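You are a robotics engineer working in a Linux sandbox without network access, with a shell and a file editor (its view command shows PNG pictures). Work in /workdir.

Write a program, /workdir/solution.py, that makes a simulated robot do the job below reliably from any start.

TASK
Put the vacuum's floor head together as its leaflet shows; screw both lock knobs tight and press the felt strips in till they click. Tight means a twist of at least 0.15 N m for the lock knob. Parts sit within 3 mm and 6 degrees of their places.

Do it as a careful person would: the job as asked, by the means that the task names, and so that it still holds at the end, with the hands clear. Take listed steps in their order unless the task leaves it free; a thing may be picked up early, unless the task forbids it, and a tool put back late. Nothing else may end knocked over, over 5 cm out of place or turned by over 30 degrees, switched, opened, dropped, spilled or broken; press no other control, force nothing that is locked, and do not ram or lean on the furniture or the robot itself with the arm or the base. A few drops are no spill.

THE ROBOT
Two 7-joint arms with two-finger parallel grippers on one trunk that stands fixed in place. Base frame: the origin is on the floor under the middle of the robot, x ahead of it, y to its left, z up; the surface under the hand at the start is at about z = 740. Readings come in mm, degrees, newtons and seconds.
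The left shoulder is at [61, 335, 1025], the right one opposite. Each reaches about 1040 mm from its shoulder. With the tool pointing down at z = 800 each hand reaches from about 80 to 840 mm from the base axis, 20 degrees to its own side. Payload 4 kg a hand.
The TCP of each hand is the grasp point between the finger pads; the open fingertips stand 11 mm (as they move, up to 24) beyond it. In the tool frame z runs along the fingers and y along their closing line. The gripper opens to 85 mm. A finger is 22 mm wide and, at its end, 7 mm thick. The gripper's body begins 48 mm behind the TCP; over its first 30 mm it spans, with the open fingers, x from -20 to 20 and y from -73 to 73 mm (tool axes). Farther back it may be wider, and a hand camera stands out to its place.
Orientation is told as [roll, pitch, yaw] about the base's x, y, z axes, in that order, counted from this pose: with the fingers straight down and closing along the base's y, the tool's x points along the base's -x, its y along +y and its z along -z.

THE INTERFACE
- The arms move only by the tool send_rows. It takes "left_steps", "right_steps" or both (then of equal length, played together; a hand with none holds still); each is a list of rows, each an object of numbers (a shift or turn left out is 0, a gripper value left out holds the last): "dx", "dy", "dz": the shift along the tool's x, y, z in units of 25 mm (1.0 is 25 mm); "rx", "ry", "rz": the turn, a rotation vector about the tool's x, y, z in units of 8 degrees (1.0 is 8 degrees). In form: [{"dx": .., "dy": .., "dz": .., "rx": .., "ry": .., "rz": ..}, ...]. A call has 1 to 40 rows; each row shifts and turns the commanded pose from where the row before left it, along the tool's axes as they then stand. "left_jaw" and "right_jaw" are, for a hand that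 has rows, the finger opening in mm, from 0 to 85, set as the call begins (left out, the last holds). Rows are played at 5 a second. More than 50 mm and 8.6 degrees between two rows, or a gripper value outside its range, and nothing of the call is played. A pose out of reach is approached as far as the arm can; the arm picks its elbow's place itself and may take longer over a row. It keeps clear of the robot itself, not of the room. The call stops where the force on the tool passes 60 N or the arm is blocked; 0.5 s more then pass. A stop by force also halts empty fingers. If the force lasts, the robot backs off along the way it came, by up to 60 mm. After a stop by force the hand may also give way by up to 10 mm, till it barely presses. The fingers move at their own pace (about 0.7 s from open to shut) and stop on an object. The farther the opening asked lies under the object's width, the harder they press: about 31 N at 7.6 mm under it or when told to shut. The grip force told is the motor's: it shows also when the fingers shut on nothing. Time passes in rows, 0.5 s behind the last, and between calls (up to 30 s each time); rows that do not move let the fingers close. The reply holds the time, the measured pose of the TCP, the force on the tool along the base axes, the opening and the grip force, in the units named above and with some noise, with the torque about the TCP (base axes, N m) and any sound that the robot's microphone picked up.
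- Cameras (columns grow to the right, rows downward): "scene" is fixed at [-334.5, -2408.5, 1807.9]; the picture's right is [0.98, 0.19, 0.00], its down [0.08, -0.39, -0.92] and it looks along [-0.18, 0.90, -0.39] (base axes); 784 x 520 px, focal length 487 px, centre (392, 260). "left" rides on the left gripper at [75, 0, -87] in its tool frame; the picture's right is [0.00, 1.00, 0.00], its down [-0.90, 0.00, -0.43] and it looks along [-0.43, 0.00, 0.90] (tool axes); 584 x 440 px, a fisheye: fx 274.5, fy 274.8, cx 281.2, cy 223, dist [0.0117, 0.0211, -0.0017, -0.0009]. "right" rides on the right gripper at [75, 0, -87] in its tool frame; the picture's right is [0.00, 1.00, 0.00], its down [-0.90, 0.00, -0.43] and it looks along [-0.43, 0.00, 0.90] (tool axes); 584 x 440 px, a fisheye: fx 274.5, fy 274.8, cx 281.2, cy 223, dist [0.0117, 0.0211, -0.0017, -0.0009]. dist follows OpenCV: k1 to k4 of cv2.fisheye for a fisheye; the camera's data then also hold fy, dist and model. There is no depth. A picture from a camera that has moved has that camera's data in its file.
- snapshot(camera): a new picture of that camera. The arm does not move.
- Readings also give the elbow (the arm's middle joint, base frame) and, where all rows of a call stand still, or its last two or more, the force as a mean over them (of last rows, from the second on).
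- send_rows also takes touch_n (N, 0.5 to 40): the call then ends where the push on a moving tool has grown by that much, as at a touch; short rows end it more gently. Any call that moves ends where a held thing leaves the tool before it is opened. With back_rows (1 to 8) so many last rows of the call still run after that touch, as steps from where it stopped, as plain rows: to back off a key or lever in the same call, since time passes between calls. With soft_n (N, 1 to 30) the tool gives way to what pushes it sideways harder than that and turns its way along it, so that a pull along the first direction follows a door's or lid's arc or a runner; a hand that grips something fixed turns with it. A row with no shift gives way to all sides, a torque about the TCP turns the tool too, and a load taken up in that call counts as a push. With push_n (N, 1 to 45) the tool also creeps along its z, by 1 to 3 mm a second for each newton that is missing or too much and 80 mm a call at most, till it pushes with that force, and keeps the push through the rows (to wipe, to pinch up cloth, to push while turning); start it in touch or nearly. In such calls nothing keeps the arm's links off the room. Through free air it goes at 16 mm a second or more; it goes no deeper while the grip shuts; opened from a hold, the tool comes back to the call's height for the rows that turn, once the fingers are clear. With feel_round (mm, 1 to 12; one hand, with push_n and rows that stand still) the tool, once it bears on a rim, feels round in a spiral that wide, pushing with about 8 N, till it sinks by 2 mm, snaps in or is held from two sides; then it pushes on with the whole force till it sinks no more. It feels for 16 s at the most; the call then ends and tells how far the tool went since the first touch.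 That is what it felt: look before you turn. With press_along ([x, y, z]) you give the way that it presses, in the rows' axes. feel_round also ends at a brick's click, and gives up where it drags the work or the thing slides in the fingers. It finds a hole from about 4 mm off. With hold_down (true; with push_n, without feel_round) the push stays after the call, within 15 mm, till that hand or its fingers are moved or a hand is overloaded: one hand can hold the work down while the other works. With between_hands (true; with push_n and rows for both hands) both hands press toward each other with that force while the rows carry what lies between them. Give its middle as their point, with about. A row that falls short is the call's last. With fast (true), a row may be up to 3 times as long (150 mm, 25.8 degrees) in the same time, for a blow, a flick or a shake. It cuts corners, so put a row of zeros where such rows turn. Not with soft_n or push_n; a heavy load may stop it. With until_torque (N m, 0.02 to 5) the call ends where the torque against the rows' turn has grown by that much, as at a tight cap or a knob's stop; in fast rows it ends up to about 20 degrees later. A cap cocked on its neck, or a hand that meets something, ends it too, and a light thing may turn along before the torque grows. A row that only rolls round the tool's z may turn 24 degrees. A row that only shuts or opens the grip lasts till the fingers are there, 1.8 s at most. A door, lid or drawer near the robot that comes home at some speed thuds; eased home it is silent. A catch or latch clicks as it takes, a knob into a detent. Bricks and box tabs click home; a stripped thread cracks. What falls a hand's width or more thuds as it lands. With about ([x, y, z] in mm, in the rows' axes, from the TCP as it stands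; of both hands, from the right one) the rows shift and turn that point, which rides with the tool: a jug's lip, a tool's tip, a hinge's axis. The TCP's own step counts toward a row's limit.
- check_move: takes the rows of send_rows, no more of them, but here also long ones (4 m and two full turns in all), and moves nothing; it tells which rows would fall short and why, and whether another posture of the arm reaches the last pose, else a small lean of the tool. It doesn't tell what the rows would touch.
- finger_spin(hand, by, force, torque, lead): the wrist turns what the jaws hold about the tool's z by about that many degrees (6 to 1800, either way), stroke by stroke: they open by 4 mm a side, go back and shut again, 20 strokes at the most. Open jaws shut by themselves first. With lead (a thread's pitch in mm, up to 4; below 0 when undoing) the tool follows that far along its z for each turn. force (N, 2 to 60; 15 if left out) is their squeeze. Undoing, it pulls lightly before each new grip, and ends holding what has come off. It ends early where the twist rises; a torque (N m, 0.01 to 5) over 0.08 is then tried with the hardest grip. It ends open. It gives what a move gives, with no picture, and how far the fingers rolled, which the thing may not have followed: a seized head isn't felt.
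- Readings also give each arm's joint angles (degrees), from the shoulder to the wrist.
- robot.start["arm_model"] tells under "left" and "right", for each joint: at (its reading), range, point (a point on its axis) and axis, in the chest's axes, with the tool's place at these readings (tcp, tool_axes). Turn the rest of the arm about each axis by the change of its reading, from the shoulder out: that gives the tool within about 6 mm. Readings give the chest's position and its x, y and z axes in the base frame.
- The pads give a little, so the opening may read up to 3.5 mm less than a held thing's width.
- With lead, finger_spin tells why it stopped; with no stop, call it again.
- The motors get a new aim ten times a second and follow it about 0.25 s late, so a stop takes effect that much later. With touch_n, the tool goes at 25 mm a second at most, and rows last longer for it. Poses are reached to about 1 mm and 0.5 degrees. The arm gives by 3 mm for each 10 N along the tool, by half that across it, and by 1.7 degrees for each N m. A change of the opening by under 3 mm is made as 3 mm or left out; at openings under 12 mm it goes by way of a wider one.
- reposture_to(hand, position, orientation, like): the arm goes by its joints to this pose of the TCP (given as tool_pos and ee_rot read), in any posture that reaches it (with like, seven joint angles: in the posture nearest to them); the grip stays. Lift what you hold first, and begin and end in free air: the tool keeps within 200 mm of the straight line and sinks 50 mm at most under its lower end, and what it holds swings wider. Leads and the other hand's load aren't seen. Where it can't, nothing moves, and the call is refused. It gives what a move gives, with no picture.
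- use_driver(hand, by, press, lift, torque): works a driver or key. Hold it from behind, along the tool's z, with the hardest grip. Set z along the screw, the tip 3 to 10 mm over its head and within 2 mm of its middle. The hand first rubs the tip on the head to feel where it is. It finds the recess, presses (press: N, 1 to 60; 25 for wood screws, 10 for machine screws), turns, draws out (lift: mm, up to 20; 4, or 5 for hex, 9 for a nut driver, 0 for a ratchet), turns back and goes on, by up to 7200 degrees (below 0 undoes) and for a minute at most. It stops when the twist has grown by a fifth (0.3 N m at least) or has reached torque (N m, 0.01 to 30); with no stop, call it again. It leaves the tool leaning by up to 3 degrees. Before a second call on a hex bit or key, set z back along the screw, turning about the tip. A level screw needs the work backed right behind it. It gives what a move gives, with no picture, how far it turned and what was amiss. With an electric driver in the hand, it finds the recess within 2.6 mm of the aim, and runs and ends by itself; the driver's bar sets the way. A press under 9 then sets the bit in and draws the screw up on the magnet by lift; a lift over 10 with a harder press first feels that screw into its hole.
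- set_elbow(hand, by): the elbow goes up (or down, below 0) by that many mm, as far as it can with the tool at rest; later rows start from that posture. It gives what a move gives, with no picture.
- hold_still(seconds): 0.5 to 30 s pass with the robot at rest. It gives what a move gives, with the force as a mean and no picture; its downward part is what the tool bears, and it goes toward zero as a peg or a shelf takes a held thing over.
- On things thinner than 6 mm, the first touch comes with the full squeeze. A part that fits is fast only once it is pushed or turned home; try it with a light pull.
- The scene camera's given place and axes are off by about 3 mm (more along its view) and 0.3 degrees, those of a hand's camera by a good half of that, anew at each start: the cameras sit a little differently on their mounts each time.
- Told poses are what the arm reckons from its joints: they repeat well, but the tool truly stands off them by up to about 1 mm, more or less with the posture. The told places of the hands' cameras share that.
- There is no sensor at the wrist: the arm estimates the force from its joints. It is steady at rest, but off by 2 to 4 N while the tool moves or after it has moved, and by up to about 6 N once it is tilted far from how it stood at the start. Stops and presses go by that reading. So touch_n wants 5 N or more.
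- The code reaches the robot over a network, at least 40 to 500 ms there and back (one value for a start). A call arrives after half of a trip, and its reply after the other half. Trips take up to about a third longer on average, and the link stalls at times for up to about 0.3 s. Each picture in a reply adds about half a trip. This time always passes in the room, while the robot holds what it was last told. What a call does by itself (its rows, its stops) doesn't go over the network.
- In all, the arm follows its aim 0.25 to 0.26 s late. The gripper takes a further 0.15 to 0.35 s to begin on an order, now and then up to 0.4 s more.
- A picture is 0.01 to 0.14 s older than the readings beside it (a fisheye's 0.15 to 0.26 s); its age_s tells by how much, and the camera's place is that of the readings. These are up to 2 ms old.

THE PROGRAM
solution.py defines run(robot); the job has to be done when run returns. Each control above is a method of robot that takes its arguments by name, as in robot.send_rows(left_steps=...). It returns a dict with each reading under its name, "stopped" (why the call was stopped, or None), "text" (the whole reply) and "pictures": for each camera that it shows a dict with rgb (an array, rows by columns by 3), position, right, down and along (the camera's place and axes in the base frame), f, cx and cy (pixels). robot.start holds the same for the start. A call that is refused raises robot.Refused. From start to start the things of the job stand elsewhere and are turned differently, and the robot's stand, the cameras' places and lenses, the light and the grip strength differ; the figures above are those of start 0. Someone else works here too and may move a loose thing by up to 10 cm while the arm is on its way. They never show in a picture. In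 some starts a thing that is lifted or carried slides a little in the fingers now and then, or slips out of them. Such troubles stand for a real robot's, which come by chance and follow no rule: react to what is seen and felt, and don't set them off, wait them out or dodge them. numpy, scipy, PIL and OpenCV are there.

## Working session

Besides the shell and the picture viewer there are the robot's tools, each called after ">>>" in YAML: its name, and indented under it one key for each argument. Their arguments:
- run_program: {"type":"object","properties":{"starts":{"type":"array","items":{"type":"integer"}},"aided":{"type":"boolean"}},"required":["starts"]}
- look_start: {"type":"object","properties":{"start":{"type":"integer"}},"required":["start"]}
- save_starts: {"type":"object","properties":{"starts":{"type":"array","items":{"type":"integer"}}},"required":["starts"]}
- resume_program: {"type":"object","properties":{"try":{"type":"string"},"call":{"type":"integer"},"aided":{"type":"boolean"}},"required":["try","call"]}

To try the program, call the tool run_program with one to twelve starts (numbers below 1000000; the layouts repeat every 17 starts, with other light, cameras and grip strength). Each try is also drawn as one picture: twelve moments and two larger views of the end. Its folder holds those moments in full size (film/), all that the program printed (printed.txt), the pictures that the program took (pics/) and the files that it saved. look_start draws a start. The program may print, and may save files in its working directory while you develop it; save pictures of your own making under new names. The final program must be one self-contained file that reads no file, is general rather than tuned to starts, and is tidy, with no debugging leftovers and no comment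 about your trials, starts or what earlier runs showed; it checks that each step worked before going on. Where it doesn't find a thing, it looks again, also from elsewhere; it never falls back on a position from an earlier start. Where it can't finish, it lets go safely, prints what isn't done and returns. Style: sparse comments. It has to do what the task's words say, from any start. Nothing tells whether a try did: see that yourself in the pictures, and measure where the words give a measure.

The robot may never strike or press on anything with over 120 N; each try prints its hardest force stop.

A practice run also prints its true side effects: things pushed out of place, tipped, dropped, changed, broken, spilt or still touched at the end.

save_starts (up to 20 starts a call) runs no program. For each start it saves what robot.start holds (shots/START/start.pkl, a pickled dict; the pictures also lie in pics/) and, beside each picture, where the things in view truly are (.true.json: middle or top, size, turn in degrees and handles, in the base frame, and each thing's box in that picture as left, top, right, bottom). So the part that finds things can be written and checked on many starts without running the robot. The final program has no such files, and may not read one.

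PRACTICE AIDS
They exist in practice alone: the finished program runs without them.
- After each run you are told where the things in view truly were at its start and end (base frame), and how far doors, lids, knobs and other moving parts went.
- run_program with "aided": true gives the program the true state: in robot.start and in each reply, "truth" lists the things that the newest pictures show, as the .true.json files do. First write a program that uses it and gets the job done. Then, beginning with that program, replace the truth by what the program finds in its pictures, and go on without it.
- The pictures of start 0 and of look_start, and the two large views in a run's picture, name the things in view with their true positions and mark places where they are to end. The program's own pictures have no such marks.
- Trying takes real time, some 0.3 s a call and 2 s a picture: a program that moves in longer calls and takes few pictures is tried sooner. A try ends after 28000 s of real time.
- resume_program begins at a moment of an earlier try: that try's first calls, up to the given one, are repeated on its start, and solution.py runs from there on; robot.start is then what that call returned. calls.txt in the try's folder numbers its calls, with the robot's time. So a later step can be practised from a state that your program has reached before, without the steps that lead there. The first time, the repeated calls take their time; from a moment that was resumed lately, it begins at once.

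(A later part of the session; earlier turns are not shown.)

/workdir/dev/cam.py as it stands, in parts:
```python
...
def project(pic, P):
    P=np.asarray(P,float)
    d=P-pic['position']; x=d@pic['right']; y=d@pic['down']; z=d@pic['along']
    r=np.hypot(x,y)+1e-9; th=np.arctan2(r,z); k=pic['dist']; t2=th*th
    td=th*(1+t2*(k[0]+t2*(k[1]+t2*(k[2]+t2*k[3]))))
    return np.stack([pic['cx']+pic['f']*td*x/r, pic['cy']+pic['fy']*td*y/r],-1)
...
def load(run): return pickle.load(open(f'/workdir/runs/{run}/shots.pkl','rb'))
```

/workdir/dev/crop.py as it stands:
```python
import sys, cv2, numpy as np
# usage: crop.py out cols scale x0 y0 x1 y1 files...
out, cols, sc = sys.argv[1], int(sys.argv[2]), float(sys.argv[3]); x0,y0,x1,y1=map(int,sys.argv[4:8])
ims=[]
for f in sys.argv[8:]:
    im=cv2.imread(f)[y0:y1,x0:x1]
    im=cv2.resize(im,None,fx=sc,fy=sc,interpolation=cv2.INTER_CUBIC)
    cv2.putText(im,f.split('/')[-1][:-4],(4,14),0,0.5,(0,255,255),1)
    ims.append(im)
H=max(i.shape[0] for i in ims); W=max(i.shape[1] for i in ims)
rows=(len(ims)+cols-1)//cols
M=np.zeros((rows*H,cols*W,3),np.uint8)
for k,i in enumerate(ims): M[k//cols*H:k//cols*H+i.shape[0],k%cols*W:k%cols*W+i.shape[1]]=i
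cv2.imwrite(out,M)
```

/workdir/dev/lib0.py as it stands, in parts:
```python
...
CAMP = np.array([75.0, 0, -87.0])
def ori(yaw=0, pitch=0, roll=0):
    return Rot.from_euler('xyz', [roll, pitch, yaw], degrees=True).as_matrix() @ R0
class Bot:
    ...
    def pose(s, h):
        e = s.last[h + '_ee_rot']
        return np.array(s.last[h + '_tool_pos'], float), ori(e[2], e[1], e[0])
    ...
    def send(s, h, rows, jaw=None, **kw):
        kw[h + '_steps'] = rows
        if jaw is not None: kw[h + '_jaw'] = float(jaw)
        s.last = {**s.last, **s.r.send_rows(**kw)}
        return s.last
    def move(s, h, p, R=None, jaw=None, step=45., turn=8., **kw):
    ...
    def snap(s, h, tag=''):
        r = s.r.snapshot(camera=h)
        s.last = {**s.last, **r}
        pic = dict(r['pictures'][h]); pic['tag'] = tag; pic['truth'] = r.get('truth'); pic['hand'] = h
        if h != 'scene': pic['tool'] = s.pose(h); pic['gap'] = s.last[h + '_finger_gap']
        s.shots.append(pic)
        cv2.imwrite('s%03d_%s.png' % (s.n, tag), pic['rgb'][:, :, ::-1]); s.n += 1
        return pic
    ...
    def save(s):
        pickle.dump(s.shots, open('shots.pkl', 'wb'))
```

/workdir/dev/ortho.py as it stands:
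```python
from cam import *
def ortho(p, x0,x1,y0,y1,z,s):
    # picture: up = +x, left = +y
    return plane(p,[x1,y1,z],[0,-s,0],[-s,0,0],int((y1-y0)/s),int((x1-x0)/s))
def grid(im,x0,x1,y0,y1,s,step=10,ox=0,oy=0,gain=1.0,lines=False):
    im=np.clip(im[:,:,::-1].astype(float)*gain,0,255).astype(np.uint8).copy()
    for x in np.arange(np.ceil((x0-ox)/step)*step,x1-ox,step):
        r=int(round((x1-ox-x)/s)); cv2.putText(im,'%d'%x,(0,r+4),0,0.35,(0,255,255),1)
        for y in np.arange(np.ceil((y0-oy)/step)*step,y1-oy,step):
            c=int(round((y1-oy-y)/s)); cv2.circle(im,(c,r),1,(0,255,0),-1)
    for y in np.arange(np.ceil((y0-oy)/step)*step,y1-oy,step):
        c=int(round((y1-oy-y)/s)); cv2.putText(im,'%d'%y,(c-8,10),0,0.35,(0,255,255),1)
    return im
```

```bash
cd /workdir; head -50 runs/004_start0/printed.txt | cut -c1-150
```

```text
move left [ 400  450 1080] -> [ 400.5  449.9 1080.5] [-0.2, -0.1, 0.0] F [1.1, 0.5, 0.0] gap 85.2 0.1 None t 2.9
move right [490 110 900] -> [490.  109.7 900.9] [0.0, -0.1, 0.0] F [-0.3, 0.1, -0.7] gap 85.2 0.0 None t 6.2
still 7.8 [490.0, 109.6, 900.9] [0.0, -0.1, 0.0] [-0.3, 0.2, -0.7]
still 8.6 [490.0, 109.6, 900.9] [0.0, -0.1, 0.0] [-0.4, 0.2, -0.7]
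still 9.4 [490.0, 109.6, 900.9] [0.0, -0.1, 0.0] [-0.3, 0.1, -0.7]
move right [490 110 900] -> [490.5 109.6 899.9] [0.0, -0.1, 0.0] F [0.0, 1.1, -0.8] gap 85.2 0.1 None t 10.2
move right [490 110 900] -> [489.4 110.7 900. ] [0.0, 0.4, 0.0] F [-0.4, 0.7, 1.3] gap 85.2 0.1 None t 11.1
move right [490 110 900] -> [490.9 109.2 899.6] [0.1, -0.1, 0.0] F [0.4, 1.9, 2.1] gap 85.2 0.1 None t 11.9
0.3 12.7 [490.6, 109.3, 899.4] [0.1, -0.1, 0.0] [0.4, 1.9, 2.1]
0.3 13.5 [489.6, 109.1, 899.5] [0.1, -0.1, 0.0] [0.1, 0.9, 2.7]
0.3 14.3 [489.6, 109.2, 899.6] [0.1, -0.1, 0.0] [0.0, 0.9, 2.7]
0.3 15.1 [489.6, 109.1, 899.5] [0.1, -0.1, 0.0] [0.1, 0.9, 2.7]
0.3y 15.9 [489.3, 110.3, 899.5] [0.1, -0.1, 0.0] [0.9, 0.2, 1.6]
0.3y 16.7 [489.3, 110.2, 899.5] [0.1, -0.1, 0.0] [0.9, 0.2, 1.6]
0.3y 17.5 [489.3, 110.2, 899.5] [0.1, -0.1, 0.0] [0.9, 0.3, 1.6]
0.3y 18.3 [489.2, 111.3, 899.5] [0.1, -0.1, 0.0] [0.3, 0.3, 1.4]
-1y 19.1 [489.2, 110.0, 899.4] [0.1, -0.1, 0.0] [0.8, 0.4, 0.0]
-1y 20.0 [489.5, 109.2, 899.6] [0.1, -0.1, 0.0] [1.0, -1.2, 0.5]
move right [520  40 860] -> [520.1  39.3 860.7] [-0.1, -0.2, -60.0] F [0.7, 1.1, 0.7] gap 85.2 0.0 None t 22.2
still 23.0 [520.0, 39.7, 860.2] [-0.1, -0.3, -59.8] [1.2, 1.0, 1.3]
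still 23.8 [520.0, 39.7, 860.2] [-0.1, -0.3, -59.8] [1.2, 1.0, 1.2]
still 24.6 [520.1, 39.7, 860.2] [-0.1, -0.3, -59.8] [1.2, 0.9, 1.2]
move right [520  40 860] -> [520.   40.1 860.1] [0.1, 0.2, -60.3] F [0.4, 0.2, -0.3] gap 85.2 0.0 None t 25.4
move right [520  40 860] -> [519.9  40.2 860.1] [0.1, 0.2, -59.8] F [2.0, -0.1, 0.2] gap 85.2 0.1 None t 26.2
move right [520  40 860] -> [520.   39.7 859.8] [-0.1, -0.3, -60.3] F [0.1, 0.3, -0.4] gap 85.2 0.0 None t 27.0
0.3 27.8 [520.1, 39.7, 859.9] [-0.1, -0.3, -60.3] [0.1, 0.4, -0.4]
0.3 28.6 [519.7, 40.7, 860.3] [-0.1, -0.3, -60.3] [-0.4, -0.1, 0.4]
0.3 29.4 [519.7, 40.6, 860.1] [-0.1, -0.3, -60.3] [-0.4, -0.1, 0.4]
0.3 30.3 [519.7, 40.6, 860.2] [-0.1, -0.3, -60.3] [-0.4, 0.0, 0.4]
0.3y 31.1 [519.8, 40.6, 860.2] [-0.1, -0.3, -60.3] [-0.4, -0.1, 0.4]
0.3y 31.9 [519.7, 40.6, 860.2] [-0.1, -0.3, -60.3] [-0.4, -0.1, 0.3]
0.3y 32.7 [519.8, 40.6, 860.2] [-0.1, -0.3, -60.3] [-0.3, 0.0, 0.5]
0.3y 33.5 [520.6, 41.8, 860.1] [-0.1, -0.3, -60.3] [-0.4, -0.1, -0.1]
-1y 34.3 [519.5, 40.6, 859.9] [-0.1, -0.3, -60.3] [1.2, 0.2, 0.7]
-1y 35.1 [518.7, 40.5, 860.2] [-0.1, -0.3, -60.3] [0.1, -0.5, -0.6]
move right [434.  30. 837.] -> [434.5  29.7 836.6] [-0.1, -0.1, 0.2] F [0.7, 0.5, -1.9] gap 85.2 0.1 None t 37.3
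move right [434. 190. 837.] -> [434.3 190.4 837.2] [0.0, 0.0, 0.1] F [0.7, -0.6, 0.7] gap 85.2 0.1 None t 40.1
move right [494.  60. 837.] -> [493.4  60.4 836.7] [0.4, 0.1, 0.3] F [-0.6, 0.4, -0.9] gap 85.2 0.0 None t 42.7
move right [494. 180. 837.] -> [495.  180.1 837.1] [-0.2, -0.1, 0.0] F [0.8, -0.2, 1.6] gap 85.2 0.0 None t 45.8
move right [549. 110. 837.] -> [547.7 110.8 836.2] [0.3, 0.4, 0.0] F [-0.4, 1.7, -0.4] gap 85.2 0.1 None t 48.7
move right [432.   33.5 837. ] -> [431.6  33.4 837.1] [-0.1, -0.1, 60.0] F [0.4, 1.1, 1.3] gap 85.2 0.1 None t 52.3
move right [432.  193.5 837. ] -> [431.4 193.5 836.7] [0.0, 0.3, 60.0] F [0.4, -0.6, -0.3] gap 85.2 0.1 None t 54.9
move right [492.   63.5 837. ] -> [491.7  64.  837.3] [0.1, -0.2, 60.1] F [-0.5, 0.6, 0.8] gap 85.2 0.0 None t 57.5
move right [492.  183.5 837. ] -> [491.4 183.1 837.2] [0.0, 0.1, 60.0] F [0.0, -1.2, 1.6] gap 85.2 0.1 None t 60.0
move right [547.  113.5 837. ] -> [546.9 114.3 836.2] [0.0, 0.0, 60.0] F [0.5, 1.4, 0.5] gap 85.2 0.0 None t 63.0
move right [432.9  27.1 837. ] -> [433.6  27.8 837.2] [0.1, -0.2, -45.0] F [-0.6, 0.5, 0.4] gap 85.2 0.1 None t 68.3
move right [432.9 187.1 837. ] -> [432.3 186.8 837.4] [-0.2, -0.2, -45.1] F [0.4, 0.0, 1.7] gap 85.2 0.1 None t 70.9
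move right [492.9  57.1 837. ] -> [492.3  58.  836.8] [0.2, 0.1, -44.9] F [-0.5, 0.5, 2.5] gap 85.2 0.1 None t 73.5
move right [492.9 177.1 837. ] -> [493.8 176.6 837.4] [0.1, -0.1, -45.1] F [-0.2, -0.1, 1.0] gap 85.2 0.1 None t 76.7
move right [547.9 107.1 837. ] -> [548.  107.3 837.1] [0.0, -0.1, -45.1] F [2.4, -0.5, -0.6] gap 85.2 0.1 None t 80.4
```

```bash
cd /workdir/dev; python3 -c "
from ortho import *
S=[p for p in load('004_start0') if p['tag']=='sh']
def best(x,y,n=1):
    d=[np.hypot(p['position'][0]-x,p['position'][1]-y)+(1000 if project(p,[x,y,770])[1]<25 else 0) for p in S]
    return [S[i] for i in np.argsort(d)[:n]]
def tile(x,y,z,w=40,s=0.16,k=0):
    p=best(x,y,k+1)[k]
    im=grid(ortho(p,x-w,x+w,y-w,y+w,z,s),x-w,x+w,y-w,y+w,s,10,449,110,gain=2.0)
    cv2.putText(im,'z%g cam %d %d'%(z,p['position'][0]-449,p['position'][1]-110),(200,490),0,0.5,(255,255,255),1)
    return im
T=[tile(482,110,758),tile(476,48,772),tile(440,10,767),tile(450,20,780),tile(400,40,791),tile(430,210,767),tile(540,70,785),tile(540,150,785),tile(490,210,791)]
cv2.imwrite('../pics/m.png',np.vstack([np.hstack(T[i:i+3]) for i in (0,3,6)]))
"
```

```text
(no output)
```

View /workdir/pics/m.png

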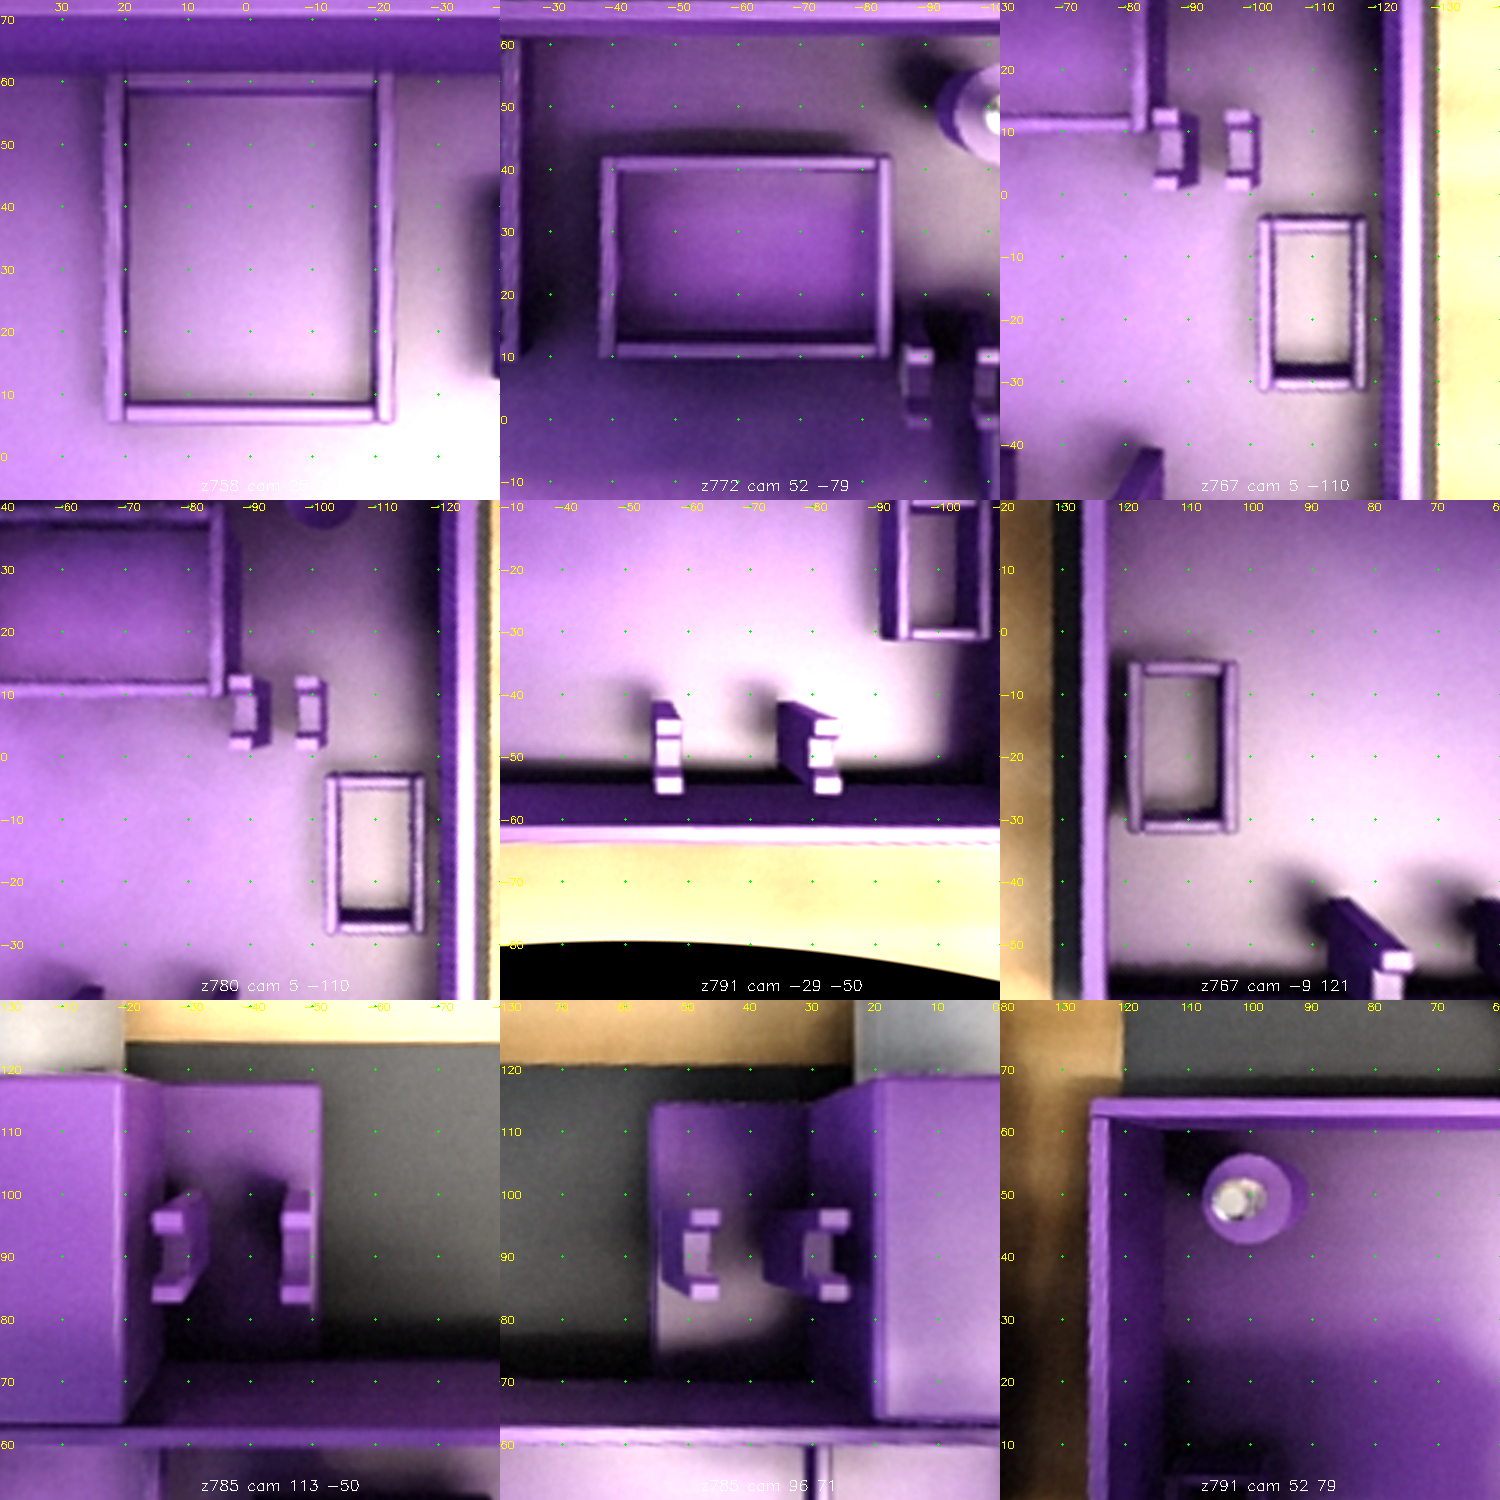

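```bash
cd /workdir/dev; cat > eng0.py <<'EOF'
import numpy as np, cv2
from cam import *
from scipy.spatial.transform import Rotation as Rot
def box(x0,x1,y0,y1,z0,z1): return (min(x0,x1),max(x0,x1),min(y0,y1),max(y0,y1),z0,z1,-1)
def rod(axis,c,r,a0,a1):
    lim=[]; c=list(c)
    for k in range(3):
        if k==axis: lim+=[min(a0,a1),max(a0,a1)]
        else:
            v=c.pop(0); lim+=[v-r,v+r]
    return (*lim,axis)
class Shape:
    def __init__(s, solids, step=3.0):
        s.set(solids)
        U=[];T=[];I=[]
        for i,(lo,hi,ax) in enumerate(zip(s.lo,s.hi,s.ax)):
            sz=hi-lo
            if ax<0:
                for k in range(3):
                    n=max(1,int(round(sz[k]/step))); a,b=(k+1)%3,(k+2)%3
                    for p in (0,1):
                        for q in (0,1):
                            u=np.zeros((n,3)); u[:,k]=(np.arange(n)+.5)/n; u[:,a]=p; u[:,b]=q
                            U.append(u); T.append(np.tile(np.eye(3)[k],(n,1))); I+= [i]*n
            else:
                a,b=(ax+1)%3,(ax+2)%3; n=max(8,int(np.pi*sz[a]/step)); t=np.arange(n)*2*np.pi/n
                for e in (0,1):
                    u=np.zeros((n,3)); u[:,ax]=e; u[:,a]=.5+.5*np.cos(t); u[:,b]=.5+.5*np.sin(t)
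                    v=np.zeros((n,3)); v[:,a]=-np.sin(t); v[:,b]=np.cos(t)
                    U.append(u); T.append(v); I+=[i]*n
        U=np.vstack(U);T=np.vstack(T);I=np.array(I)
        P=s.lo[I]+U*(s.hi-s.lo)[I]
        A=np.eye(3)[np.where(s.ax[I]<0,(np.abs(T).argmax(1)+1)%3,s.ax[I])]; B=np.cross(T,A)
        cnt=sum(s.inside(P+.15*(p*A+q*B)).astype(int) for p in (-1,1) for q in (-1,1))
        k=cnt%2==1
        s.U,s.T,s.I,s.convex=U[k],T[k],I[k],cnt[k]==1; s.step=step
    def set(s,solids):
        a=np.array(solids,float); s.lo=a[:,0:6:2]; s.hi=a[:,1:6:2]; s.ax=a[:,6].astype(int)
    def inside(s,P):
        q=np.abs(P[:,None]-(s.lo+s.hi)/2)/((s.hi-s.lo)/2)
        ok=(q<1).all(2)
        w=(np.arange(3)!=s.ax[:,None])&(s.ax[:,None]>=0)
        return (ok&((q*q*w).sum(2)<1)).any(1)
    def hit(s,O,D,shrink=0.0):
        c=(s.lo+s.hi)/2; h=(s.hi-s.lo)/2-shrink
        o=(O-c)/h; d=D[:,None]/h; d=np.where(np.abs(d)<1e-9,1e-9,d)
        t1=(-np.sign(d)-o)/d; t2=(np.sign(d)-o)/d
        t1=t1.max(2); t2=t2.min(2)
        r=s.ax>=0
        if r.any():
            w=(np.arange(3)!=s.ax[r,None]); a=(d[:,r]**2*w).sum(2); b=(d[:,r]*o[r]*w).sum(2); cc=(o[r]**2*w).sum(1)-1
            disc=b*b-a*cc; sq=np.sqrt(np.maximum(disc,0))
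            t1[:,r]=np.maximum(t1[:,r],(-b-sq)/a); t2[:,r]=np.where(disc>0,np.minimum(t2[:,r],(-b+sq)/a),-1)
        return np.where((t1<t2)&(t2>0),t1,np.inf).min(1)
    def edges(s,eye):
        U,T,I=[s.U],[s.T],[s.I]
        for i in np.flatnonzero(s.ax>=0):
            ax=s.ax[i]; a,b=(ax+1)%3,(ax+2)%3; sz=s.hi[i]-s.lo[i]; v=eye-(s.lo[i]+s.hi[i])/2
            dd=np.hypot(v[a],v[b])
            if dd<sz[a]*.55: continue
            n=max(1,int(round(sz[ax]/s.step)))
            for sg in (-1,1):
                t=np.arctan2(v[b],v[a])+sg*np.arccos(sz[a]/2/dd)
                u=np.zeros((n,3)); u[:,ax]=(np.arange(n)+.5)/n; u[:,a]=.5+.5*np.cos(t); u[:,b]=.5+.5*np.sin(t)
                U.append(u); T.append(np.tile(np.eye(3)[ax],(n,1))); I.append(np.full(n,i))
        U,T,I=np.vstack(U),np.vstack(T),np.concatenate(I)
        P=s.lo[I]+U*(s.hi-s.lo)[I]
        k=s.hit(eye,P-eye,0.05)>0.999
        return U[k],T[k],I[k]
    def pts(s,U,I): return s.lo[I]+U*(s.hi-s.lo)[I]
def prep(pic):
    if 'img' not in pic:
        pic['img']=np.sqrt(pic['rgb'].astype(np.float32)+4)*16
        g=cv2.GaussianBlur(pic['rgb'],(0,0),1.5).max(2)
        pic['dark']=cv2.dilate((g<14).astype(np.uint8),np.ones((7,7),np.uint8))
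    return pic
def measure(pic,uv,nrm,sig):
    R=max(2.0,2.5*sig); off=np.arange(-R-.75,R+.76,.5); tg=nrm[:,::-1]*[1,-1]
    prof=0
    for k in (-1.5,0,1.5):
        m=(uv[:,None]+off[None,:,None]*nrm[:,None]+k*tg[:,None]).astype(np.float32)
        prof=prof+cv2.remap(pic['img'],m[...,0],m[...,1],cv2.INTER_LINEAR)/3
    g=np.linalg.norm(prof[:,2:]-prof[:,:-2],axis=2); off=off[1:-1]
    pk=(g[:,1:-1]>=g[:,2:])&(g[:,1:-1]>g[:,:-2])
    sc=pk*np.minimum(g[:,1:-1],25)*np.exp(-.5*(off[1:-1]/sig/1.5)**2)
    j=sc.argmax(1)+1; i=np.arange(len(uv))
    a,b,c=g[i,j-1],g[i,j],g[i,j+1]
    d=off[j]+.25*(a-c)/np.minimum(a-2*b+c,-1e-6)
    w=(sc.max(1)>0)*np.clip((b-3)/10,0,1)
    return np.where(w>0,d,0),w
def mat(R=np.eye(3),p=(0,0,0)):
    T=np.eye(4); T[:3,:3]=R; T[:3,3]=p; return T
def apply(T,P): return P@T[:3,:3].T+T[:3,3]
def delta(v): return mat(Rot.from_rotvec(np.radians(v[3:])).as_matrix(),v[:3])
def camT(pic): return mat(np.stack([pic['right'],pic['down'],pic['along']],1),pic['position'])
def withT(pic,T): return {**pic,'position':T[:3,3],'right':T[:3,0],'down':T[:3,1],'along':T[:3,2]}
def visible(sh,T,pic):
    eye=apply(np.linalg.inv(T),pic['position']); U,Tn,I=sh.edges(eye)
    P=apply(T,sh.pts(U,I)); uv=project(pic,P); t=project(pic,P+.3*Tn@T[:3,:3].T)-uv
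    L=np.linalg.norm(t,axis=1); n=t[:,::-1]*[1,-1]/(L[:,None]+1e-9)
    k=(L>.15)&(uv[:,0]>6)&(uv[:,0]<578)&(uv[:,1]>6)&(uv[:,1]<434)&(np.hypot(uv[:,0]-pic['cx'],uv[:,1]-pic['cy'])<285)
    k&=~((uv[:,1]>250)&((np.abs(uv[:,0]-pic['cx'])>85)|(uv[:,1]>370)))
    return U[k],I[k],uv[k],n[k]
def bundle(build,par,free,T0,pics,iters=(3,2,2,1.5,1,1,.8,.8),step=3.0,posefree=(),verbose=True,tie=(.5,.15),camfix=None):
    par=dict(par); n=len(pics); pics=[prep(p) for p in pics]; C=np.zeros(6) if camfix is None else np.array(camfix,float); V=np.zeros((n,6)); X=np.zeros(6); nf=len(free)
    def view(i,C,v): return withT(pics[i],camT(pics[i])@delta(C)@delta(v))
    for sig in iters:
        sh=Shape(build(par),step); N=nf+12+6*n; H=np.zeros((N,N)); g=np.zeros(N); res=[]
        T=T0@delta(X); alt=[]
        for k in free:
            s2=Shape.__new__(Shape); s2.set(build({**par,k:par[k]+.01})); alt.append(s2)
        for i in range(n):
            p=view(i,C,V[i]); U,I,uv,nr=visible(sh,T,p)
            if len(U)<3: continue
            d,w=measure(p,uv,nr,sig); w=w/(1+(d/sig/.7)**2); P=sh.pts(U,I); W=apply(T,P)
            J=np.zeros((len(U),N)); f=lambda q:((q-uv)*nr).sum(1)/.01
            for j,s2 in enumerate(alt): J[:,j]=f(project(p,apply(T,s2.pts(U,I))))
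            for j in range(6):
                e=np.eye(6)[j]*.01
                J[:,nf+j]=J[:,nf+12+6*i+j]=f(project(view(i,C,V[i]+e),W))
                if j in posefree: J[:,nf+6+j]=f(project(p,apply(T0@delta(X+e),P)))
            H+=J.T@(J*w[:,None]); g+=J.T@(w*d); res.append((w@(d*d),w.sum(),len(w)))
        pr=np.r_[np.full(nf,.02),np.full(3,.1 if camfix is None else 1e6),np.full(3,2. if camfix is None else 1e6),np.full(6,.01),np.tile(np.r_[np.full(3,1/tie[0]**2),np.full(3,1/tie[1]**2)],n)]
        cur=np.r_[np.zeros(nf),C if camfix is None else C*0,X*0,V.ravel()]
        dx=np.linalg.solve(H+np.diag(pr),g-pr*cur)
        for j,k in enumerate(free): par[k]+=dx[j]
        C+=dx[nf:nf+6]; X+=dx[nf+6:nf+12]; V+=dx[nf+12:].reshape(n,6); r=np.sum(res,0)
    if verbose:
        sd=np.sqrt(np.diag(np.linalg.inv(H+np.diag(pr))))*.5
        print('rms %.2f w %.2f'%(np.sqrt(r[0]/r[1]),r[1]/r[2]),'cam',C.round(2),'pose',X.round(2),'views sd',V.std(0).round(2))
        print(', '.join('%s=%.2f(%.2f)'%(k,par[k],sd[j]) for j,k in enumerate(free)))
    return par,T0@delta(X),[view(i,C,V[i]) for i in range(n)],C
def overlay(sh,T,pic,sc=3,gain=1.6,pad=15,roi=None):
    U,I,uv,n=visible(sh,T,pic)
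    im=cv2.resize(np.clip(pic['rgb'][:,:,::-1]*gain,0,255).astype(np.uint8),None,fx=sc,fy=sc,interpolation=cv2.INTER_CUBIC)
    for q in uv: im[int(round((q[1]+.5)*sc-.5)),int(round((q[0]+.5)*sc-.5))]=(0,255,0)
    if roi is None: roi=(*np.maximum(uv.min(0)-pad,0),*(uv.max(0)+pad))
    return im[int(roi[1]*sc):int(roi[3]*sc),int(roi[0]*sc):int(roi[2]*sc)]
def tile(ims,cols):
    H=max(i.shape[0] for i in ims); W=max(i.shape[1] for i in ims); rows=(len(ims)+cols-1)//cols
    M=np.zeros((rows*H,cols*W,3),np.uint8)
    for k,i in enumerate(ims): M[k//cols*H:k//cols*H+i.shape[0],k%cols*W:k%cols*W+i.shape[1]]=i
    return M
EOF
cat > fit_shell.py <<'EOF'
from eng0 import *
def frame(x,y,a,b,w,z0,z1):
    return [box(x-a-w,x+a+w,y+b,y+b+w,z0,z1),box(x-a-w,x+a+w,y-b-w,y-b,z0,z1),box(x-a-w,x-a,y-b,y+b,z0,z1),box(x+a,x+a+w,y-b,y+b,z0,z1)]
def fork(x,y,a,s,t,z0,z1,z2):
    return [box(x-a,x+a,y-t,y+t,z0,z1),box(x-a,x-s,y-t,y+t,z1,z2),box(x+s,x+a,y-t,y+t,z1,z2)]
par=dict(a=61.5,b=122.5,w=2.5,h=40,fl=2.5,tx=33.5,ta=25,tb=19.7,tw=2.5,th=7,mx=26,my=-61,ma=13.5,mb=20.5,mw=2.4,mh=21,bx=-17.7,by=110,ba=11.5,bb=6.5,bw=2.2,bh=16,
 ix=7.2,iy=-94,id=5.3,ia=5.8,is_=3.3,it=2,i1=23,i2=29,rx=-50,ry=69.5,rd=12.7,ra=6,rs=3.5,rt=2,r1=34,r2=40,wx=90.3,wy=37,wd=10.3,wa=7,ws=4,wt=2.2,w1=27,w2=34,nx=119,nb=20,nh=36,sx=49,sy=101,sr=7,sh=40,ur=3,uh=54,px=119,pb=48)
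def build(p):
    p=type('P',(),p)
    S=frame(0,0,p.a,p.b,p.w,0,p.h)+[box(-p.a,p.a,-p.b,p.b,0,p.fl)]
    S+=frame(p.tx,0,p.ta,p.tb,p.tw,1,p.th)+frame(p.mx,p.my,p.ma,p.mb,p.mw,1,p.mh)
    for s in (-1,1):
        S+=frame(p.bx,s*p.by,p.ba,p.bb,p.bw,1,p.bh)
        S+=fork(p.ix,p.iy+s*p.id,p.ia,p.is_,p.it,1,p.i1,p.i2)
        for t in (-1,1):
            S+=fork(p.rx,s*p.ry+t*p.rd,p.ra,p.rs,p.rt,1,p.r1,p.r2)+fork(p.wx,s*p.wy+t*p.wd,p.wa,p.ws,p.wt,1,p.w1,p.w2)
        S+=[rod(2,(p.sx,s*p.sy),p.sr,1,p.sh),rod(2,(p.sx,s*p.sy),p.ur,p.sh,p.uh)]
    S+=[box(p.a+1,p.nx,-p.nb,p.nb,0,p.nh),box(p.a+1,p.px,-p.pb,p.pb,0,p.fl)]
    return S
if __name__=='__main__':
    S=[p for p in load('004_start0') if p['tag']=='sh']
    T0=mat(p=(449,110,751))
    par,T,V,C=bundle(build,par,list(par),T0,S,posefree=(0,1,5),iters=(3,2,2,1.5,1.5,1,1,1,.8,.8,.8))
    pickle.dump((par,T,V,C),open('shellfit.pkl','wb'))
    sh=Shape(build(par),1.0)
    cv2.imwrite('../pics/m.png',overlay(sh,T,V[2],4,2.0,roi=(100,30,520,330)))
EOF
time python3 fit_shell.py
```

```text
rms 0.36 w 0.64 cam [-0.34 -0.53  1.87 -0.01  0.23 -0.1 ] pose [0.64 0.45 0.   0.   0.   0.08] views sd [0.27 0.25 0.25 0.05 0.06 0.04]
a=61.09(0.04), b=122.20(0.08), w=2.87(0.01), h=38.82(0.08), fl=3.24(0.08), tx=33.20(0.03), ta=25.72(0.03), tb=20.67(0.02), tw=0.86(0.02), th=8.04(0.08), mx=25.21(0.02), my=-62.11(0.04), ma=14.07(0.02), mb=21.07(0.02), mw=1.21(0.02), mh=20.35(0.08), bx=-18.08(0.02), by=110.10(0.07), ba=11.45(0.02), bb=6.46(0.02), bw=2.31(0.02), bh=14.77(0.08), ix=6.61(0.02), iy=-94.16(0.06), id=5.24(0.02), ia=5.84(0.02), is_=2.98(0.03), it=1.77(0.02), i1=23.44(0.10), i2=28.90(0.10), rx=-50.14(0.03), ry=70.07(0.04), rd=12.61(0.01), ra=5.80(0.01), rs=2.64(0.02), rt=2.07(0.01), r1=33.85(0.09), r2=38.81(0.09), wx=90.07(0.06), wy=37.98(0.03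), wd=9.85(0.01), wa=6.72(0.02), ws=3.49(0.02), wt=2.17(0.01), w1=30.93(0.09), w2=34.59(0.09), nx=117.46(0.08), nb=21.77(0.02), nh=38.40(0.08), sx=48.06(0.03), sy=100.18(0.06), sr=7.11(0.01), sh=39.22(0.09), ur=3.06(0.01), uh=51.81(0.10), px=117.49(0.08), pb=51.77(0.04)
real	0m10.995s
user	0m19.400s
sys	0m1.485s
```

View /workdir/pics/m.png

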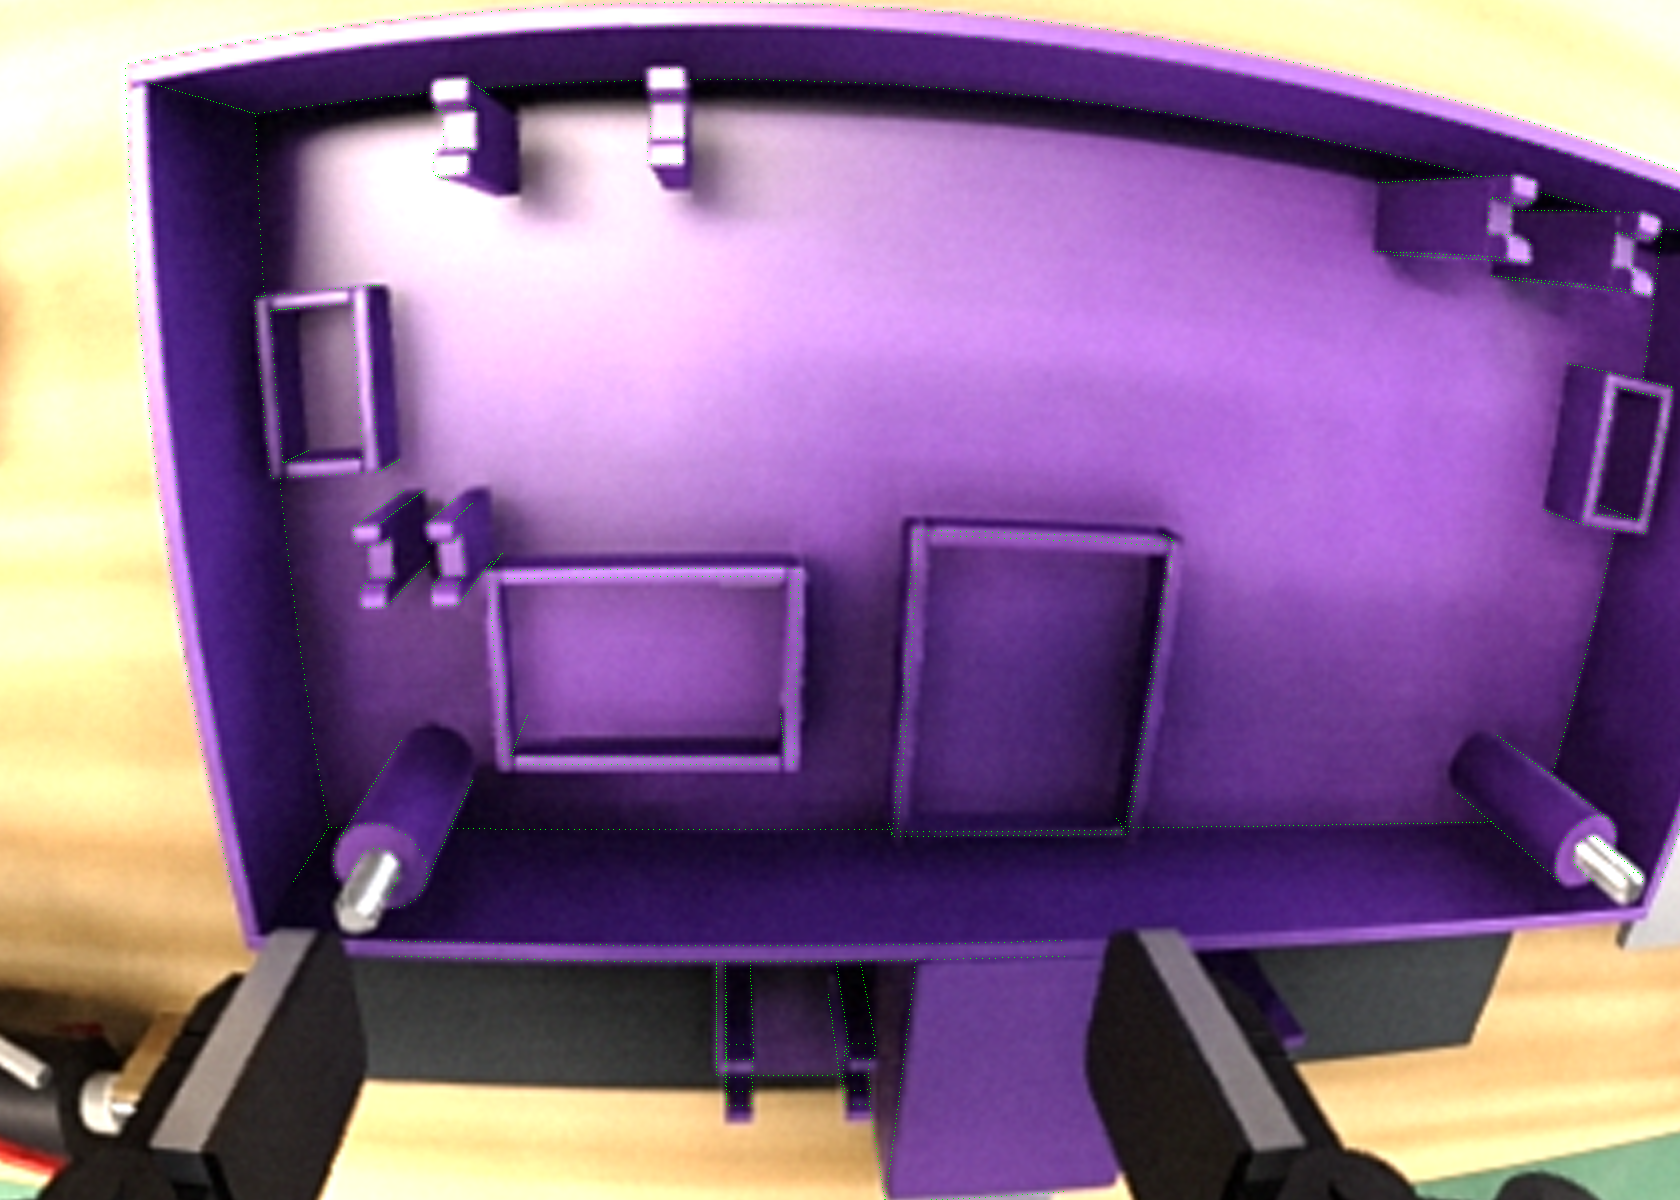

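```bash
cd /workdir/dev; cat > e4.py <<'EOF'
def run(robot):
    b = Bot(robot)
    cur = {'left': 0, 'right': 0}
    def turn(h, yaw):
        p, R = b.pose(h)
        while abs(yaw - cur[h]) > 120:
            cur[h] += 120 * np.sign(yaw - cur[h]); b.move(h, [p[0], p[1], max(p[2], 880)], ori(cur[h]))
        cur[h] = yaw
    def look(h, t, yaw, d, tag, pitch=0):
        turn(h, yaw); R = ori(yaw, pitch)
        al = R @ np.array([-0.43, 0, 0.903])
        p = np.array(t, float) - al * d - R @ CAMP
        b.move(h, p, R); b.send(h, [{'dx': 0}] * 2); b.snap(h, tag)
    b.move('left', [400, 450, 1080], ori(0))
    for yaw, pitch in ((-40, 0), (-130, 0), (-220, 0), (-290, 0), (-180, 25), (-90, -20), (0, -20)):
        for tag, t in (('motor', [521, -330, 765]), ('throat', [578, -319, 766]), ('wheel', [512, -200, 776]), ('small', [432, -235, 769]), ('block', [412, -94, 766]), ('knob', [579, -226, 765]), ('rollR', [667, -290, 773]), ('rollL', [667, -140, 773])):
            if yaw == 0 and tag in ('motor', 'throat', 'rollR'): continue
            look('right', t, yaw, 165 if pitch <= 0 else 180, tag, pitch)
    turn('right', -90)
    b.move('right', [470, 40, 900], ori(-90))
    b.move('right', [440, 40, 800], ori(-90))
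    for g in (85, 60, 40, 20, 0):
        b.send('right', [{'dx': 0}] * 3, g)
        b.move('right', [440, 40, 782], ori(-90))
        b.send('right', [{'dz': .04}] * 30, touch_n=6); r = b.send('right', [{'dx': 0}] * 3)
        print('touch', g, r['right_tool_pos'], r['right_ft_force'], r['right_finger_gap'])
        b.move('right', [440, 40, 795], ori(-90))
    b.move('right', [450, -60, 960], ori(-90)); b.move('right', [450, -60, 960], ori(0))
    for yaw in (40, 130, 220, 300):
        for t in ([580, 260], [580, 410], [650, 338], [443, 445]):
            look('left', t + [768], yaw, 165, 'pl')
    b.move('left', [500, 300, 1000], ori(220)); b.move('left', [500, 300, 1000], ori(120)); 
    b.move('left', [500, 250, 950], ori(0, 0, -55))
    for yaw in (0, -90):
        b.move('right', [450, -20, 930], ori(yaw))
        for g in (85, 48, 22):
            b.send('right', [{'dx': 0}] * 4, g); b.snap('left', 'grip'); b.shots[-1]['other'] = b.pose('right'); b.shots[-1]['ogap'] = g
    b.save()
EOF
cat lib0.py e4.py > ../solution.py
```

```text
(no output)
```

>>> run_program:
  starts: [7]
  aided: true

```text
start 7: the program ran to its end; ended at 264 s after 254 calls; force stops 0; side effects: none; picture: runs/005_start7/film.png
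truly, at the start (base frame, mm): bearing block middle [432.0, 351.0, 766.0], turned 164.0 degrees; front roller middle [432.0, -135.0, 769.0], turned -90.0 degrees; rear wheel middle [512.0, -135.0, 776.0], turned -90.0 degrees; bearing block middle [412.0, -94.0, 766.0], turned 81.0 degrees; front roller middle [432.0, -200.0, 769.0], turned -90.0 degrees; rear wheel middle [512.0, -200.0, 776.0], turned -90.0 degrees; brush motor middle [521.0, -330.0, 759.0], turned -80.0 degrees; idler gear middle [432.0, -270.0, 769.0], turned -90.0 degrees; brush roll middle [667.0, -218.0, 773.0], turned -90.0 degrees; suction throat middle [578.0, -319.0, 766.0], turned -2.0 degrees; sole plate middle [601.0, 338.0, 769.0], turned -90.0 degrees; lock knob middle [488.0, 358.0, 755.0], turned -5.0 degrees; felt strip middle [424.0, 182.0, 754.0], turned -42.0 degrees; lock knob middle [579.0, -226.0, 755.0], turned 89.0 degrees; felt strip middle [443.0, 445.0, 754.0], turned 54.0 degrees; floor head shell middle [590.0, 60.0, 778.0], turned -90.0 degrees
truly, at the end (base frame, mm): bearing block middle [432.0, 351.0, 766.0], turned 164.0 degrees; front roller middle [431.0, -135.0, 769.0], turned -90.0 degrees; rear wheel middle [511.0, -135.0, 776.0], turned -90.0 degrees; bearing block middle [412.0, -94.0, 766.0], turned 81.0 degrees; front roller middle [431.0, -200.0, 769.0], turned -90.0 degrees; rear wheel middle [511.0, -200.0, 776.0], turned -90.0 degrees; brush motor middle [521.0, -330.0, 759.0], turned -80.0 degrees; idler gear middle [431.0, -270.0, 769.0], turned -90.0 degrees; brush roll middle [666.0, -218.0, 773.0], turned -90.0 degrees; suction throat middle [578.0, -319.0, 766.0], turned -2.0 degrees; sole plate middle [601.0, 338.0, 769.0], turned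 -90.0 degrees; lock knob middle [488.0, 358.0, 755.0], turned -5.0 degrees; felt strip middle [413.0, 183.0, 754.0], turned -54.0 degrees; lock knob middle [579.0, -226.0, 755.0], turned 89.0 degrees; floor head shell middle [416.0, 74.0, 780.0], turned -2.0 degrees; floor head board middle [557.0, 60.0, 759.0], turned -90.0 degrees
 -0.7, 0.0] F [-0.3, 2.8, -3.3] gap 3.2 29.4 None t 186.9
move left [583.1 262.6 830. ] -> [584.  263.  831.1] [0.0, -0.3, 39.9] F [-0.6, -0.1, -0.5] gap 85.1 0.0 None t 190.0
move left [583.1 412.6 830. ] -> [582.3 411.8 829.1] [0.1, 0.3, 40.0] F [0.0, 0.5, -0.9] gap 85.1 0.0 None t 193.9
move left [653.1 340.6 830. ] -> [653.1 340.  830.4] [-0.1, 0.2, 40.1] F [0.1, 0.5, 0.4] gap 85.1 0.0 None t 196.8
move left [446.1 447.6 830. ] -> [446.5 447.9 830.3] [0.0, -0.2, 40.0] F [-0.6, 0.3, -1.0] gap 85.1 0.2 None t 200.4
move left [577.4 263.1 830. ] -> [578.1 263.  829.3] [0.0, -0.5, 130.1] F [-0.3, 0.5, -0.1] gap 85.1 0.0 None t 205.1
move left [577.4 413.1 830. ] -> [576.8 413.1 828.5] [0.1, 0.4, 129.9] F [0.3, 0.4, -0.8] gap 85.1 0.1 None t 207.5
move left [647.4 341.1 830. ] -> [647.7 341.1 829.8] [0.2, -0.3, 130.0] F [-1.3, -0.7, -0.4] gap 85.1 0.1 None t 209.6
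move left [440.4 448.1 830. ] -> [439.9 448.  830.1] [0.1, 0.0, 130.0] F [0.6, 0.7, 0.0] gap 85.1 0.0 None t 212.6
move left [576.9 257.4 830. ] -> [577.1 257.  830.1] [0.2, -0.3, -139.9] F [-0.3, 0.5, -1.2] gap 85.1 0.0 None t 216.7
move left [576.9 407.4 830. ] -> [576.1 408.6 829.9] [0.0, 0.0, -139.9] F [0.0, 1.0, 0.2] gap 85.1 0.0 None t 219.1
move left [646.9 335.4 830. ] -> [647.7 335.5 829.4] [-0.3, 0.1, -139.9] F [-0.2, 0.3, -1.1] gap 85.1 0.1 None t 221.3
move left [439.9 442.4 830. ] -> [439.8 442.8 829.7] [0.0, 0.2, -139.9] F [-0.7, 0.1, -0.8] gap 85.1 0.1 None t 224.2
move left [582.  256.5 830. ] -> [582.  256.5 830.4] [0.0, 0.0, -59.8] F [-0.5, -0.6, -0.4] gap 85.1 0.1 None t 228.0
move left [582.  406.5 830. ] -> [582.  407.1 830.2] [-0.1, -0.2, -60.1] F [-0.8, -0.3, 0.1] gap 85.1 0.1 None t 230.3
move left [652.  334.5 830. ] -> [652.  334.9 830. ] [-0.1, 0.1, -60.0] F [-0.8, -0.5, 0.0] gap 85.1 0.0 None t 233.3
move left [445.  441.5 830. ] -> [444.3 442.3 830.3] [0.1, -0.2, -60.1] F [-1.2, 0.0, 0.5] gap 85.1 0.1 None t 236.8
move left [ 500  300 1000] -> [ 499.9  299.7 1000.4] [0.2, 0.3, -140.2] F [-0.3, 1.0, 0.2] gap 85.1 0.1 None t 240.5
move left [ 500  300 1000] -> [500.3 299.9 999.9] [0.1, -0.1, 120.3] F [-1.3, -0.4, -0.3] gap 85.1 0.0 None t 243.7
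move left [500 250 950] -> [499.5 250.7 950.2] [-55.4, 0.1, -0.3] F [-1.2, 0.3, -1.6] gap 85.1 0.1 None t 247.6
move right [450 -20 930] -> [449.4 -20.4 928.7] [0.1, 0.1, 0.2] F [0.9, 0.7, -3.8] gap 3.2 29.9 None t 248.5
move right [450 -20 930] -> [449.4 -19.6 930.8] [-0.2, 0.0, -90.3] F [1.6, 3.0, 0.3] gap 22.1 0.0 None t 257.7
```

```bash
cd /workdir; grep -A1 -B1 touch runs/005_start7/printed.txt | cut -c1-130; python3 dev/crop.py pics/m.png 3 1.6 120 0 450 330 runs/005_start7/*grip.png; python3 dev/crop.py pics/m2.png 5 1.0 100 220 464 440 runs/004_start0/*gap.png
```

```text
move right [440  40 782] -> [448.8  41.1 796.9] [2.2, 0.4, -90.5] F [6.4, -1.6, 25.9] gap 86.1 0.0 None t 152.2
touch 85 [450.8, 41.1, 795.4] [0.3, 2.4, -0.5] 85.1
move right [440  40 795] -> [442.   40.  795.7] [0.3, 0.2, -90.1] F [5.1, 0.6, 0.1] gap 85.1 0.6 None t 155.9
move right [440  40 782] -> [440.7  39.3 782. ] [0.2, -0.2, -89.7] F [4.0, 2.0, 2.9] gap 60.8 2.2 None t 158.2
touch 60 [438.6, 39.3, 773.8] [3.6, 3.3, 1.1] 60.5
move right [440  40 795] -> [439.4  40.3 794.3] [-0.1, 0.2, -90.1] F [1.0, 3.0, 0.4] gap 60.5 0.1 None t 163.1
move right [440  40 782] -> [440.7  39.8 782.4] [0.3, -0.1, -89.9] F [5.6, 1.8, -0.2] gap 40.8 2.1 None t 165.6
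touch 40 [438.3, 39.8, 777.6] [2.7, 1.3, 0.5] 40.8
move right [440  40 795] -> [438.9  40.8 794.6] [-0.2, 0.0, -89.9] F [0.9, 1.8, -0.6] gap 40.3 0.1 None t 169.7
move right [440  40 782] -> [440.2  39.8 783.3] [0.1, 0.1, -90.1] F [4.0, 0.8, 4.2] gap 20.8 1.7 None t 172.2
touch 20 [438.4, 40.4, 779.1] [6.0, 1.8, 0.4] 20.8
move right [440  40 795] -> [439.3  39.7 794.4] [-0.5, 0.1, -89.5] F [0.2, 1.1, -0.1] gap 20.3 0.1 None t 176.2
move right [440  40 782] -> [438.9  39.3 793. ] [0.8, 0.1, -90.0] F [-5.1, -6.6, 19.5] gap 3.2 29.1 None t 178.7
touch 0 [438.5, 39.9, 794.6] [-0.2, -0.6, 5.1] 2.9
move right [440  40 795] -> [438.6  40.5 794.4] [0.0, 0.0, -90.0] F [-3.1, -0.3, 5.2] gap 2.9 30.0 None t 182.1
```

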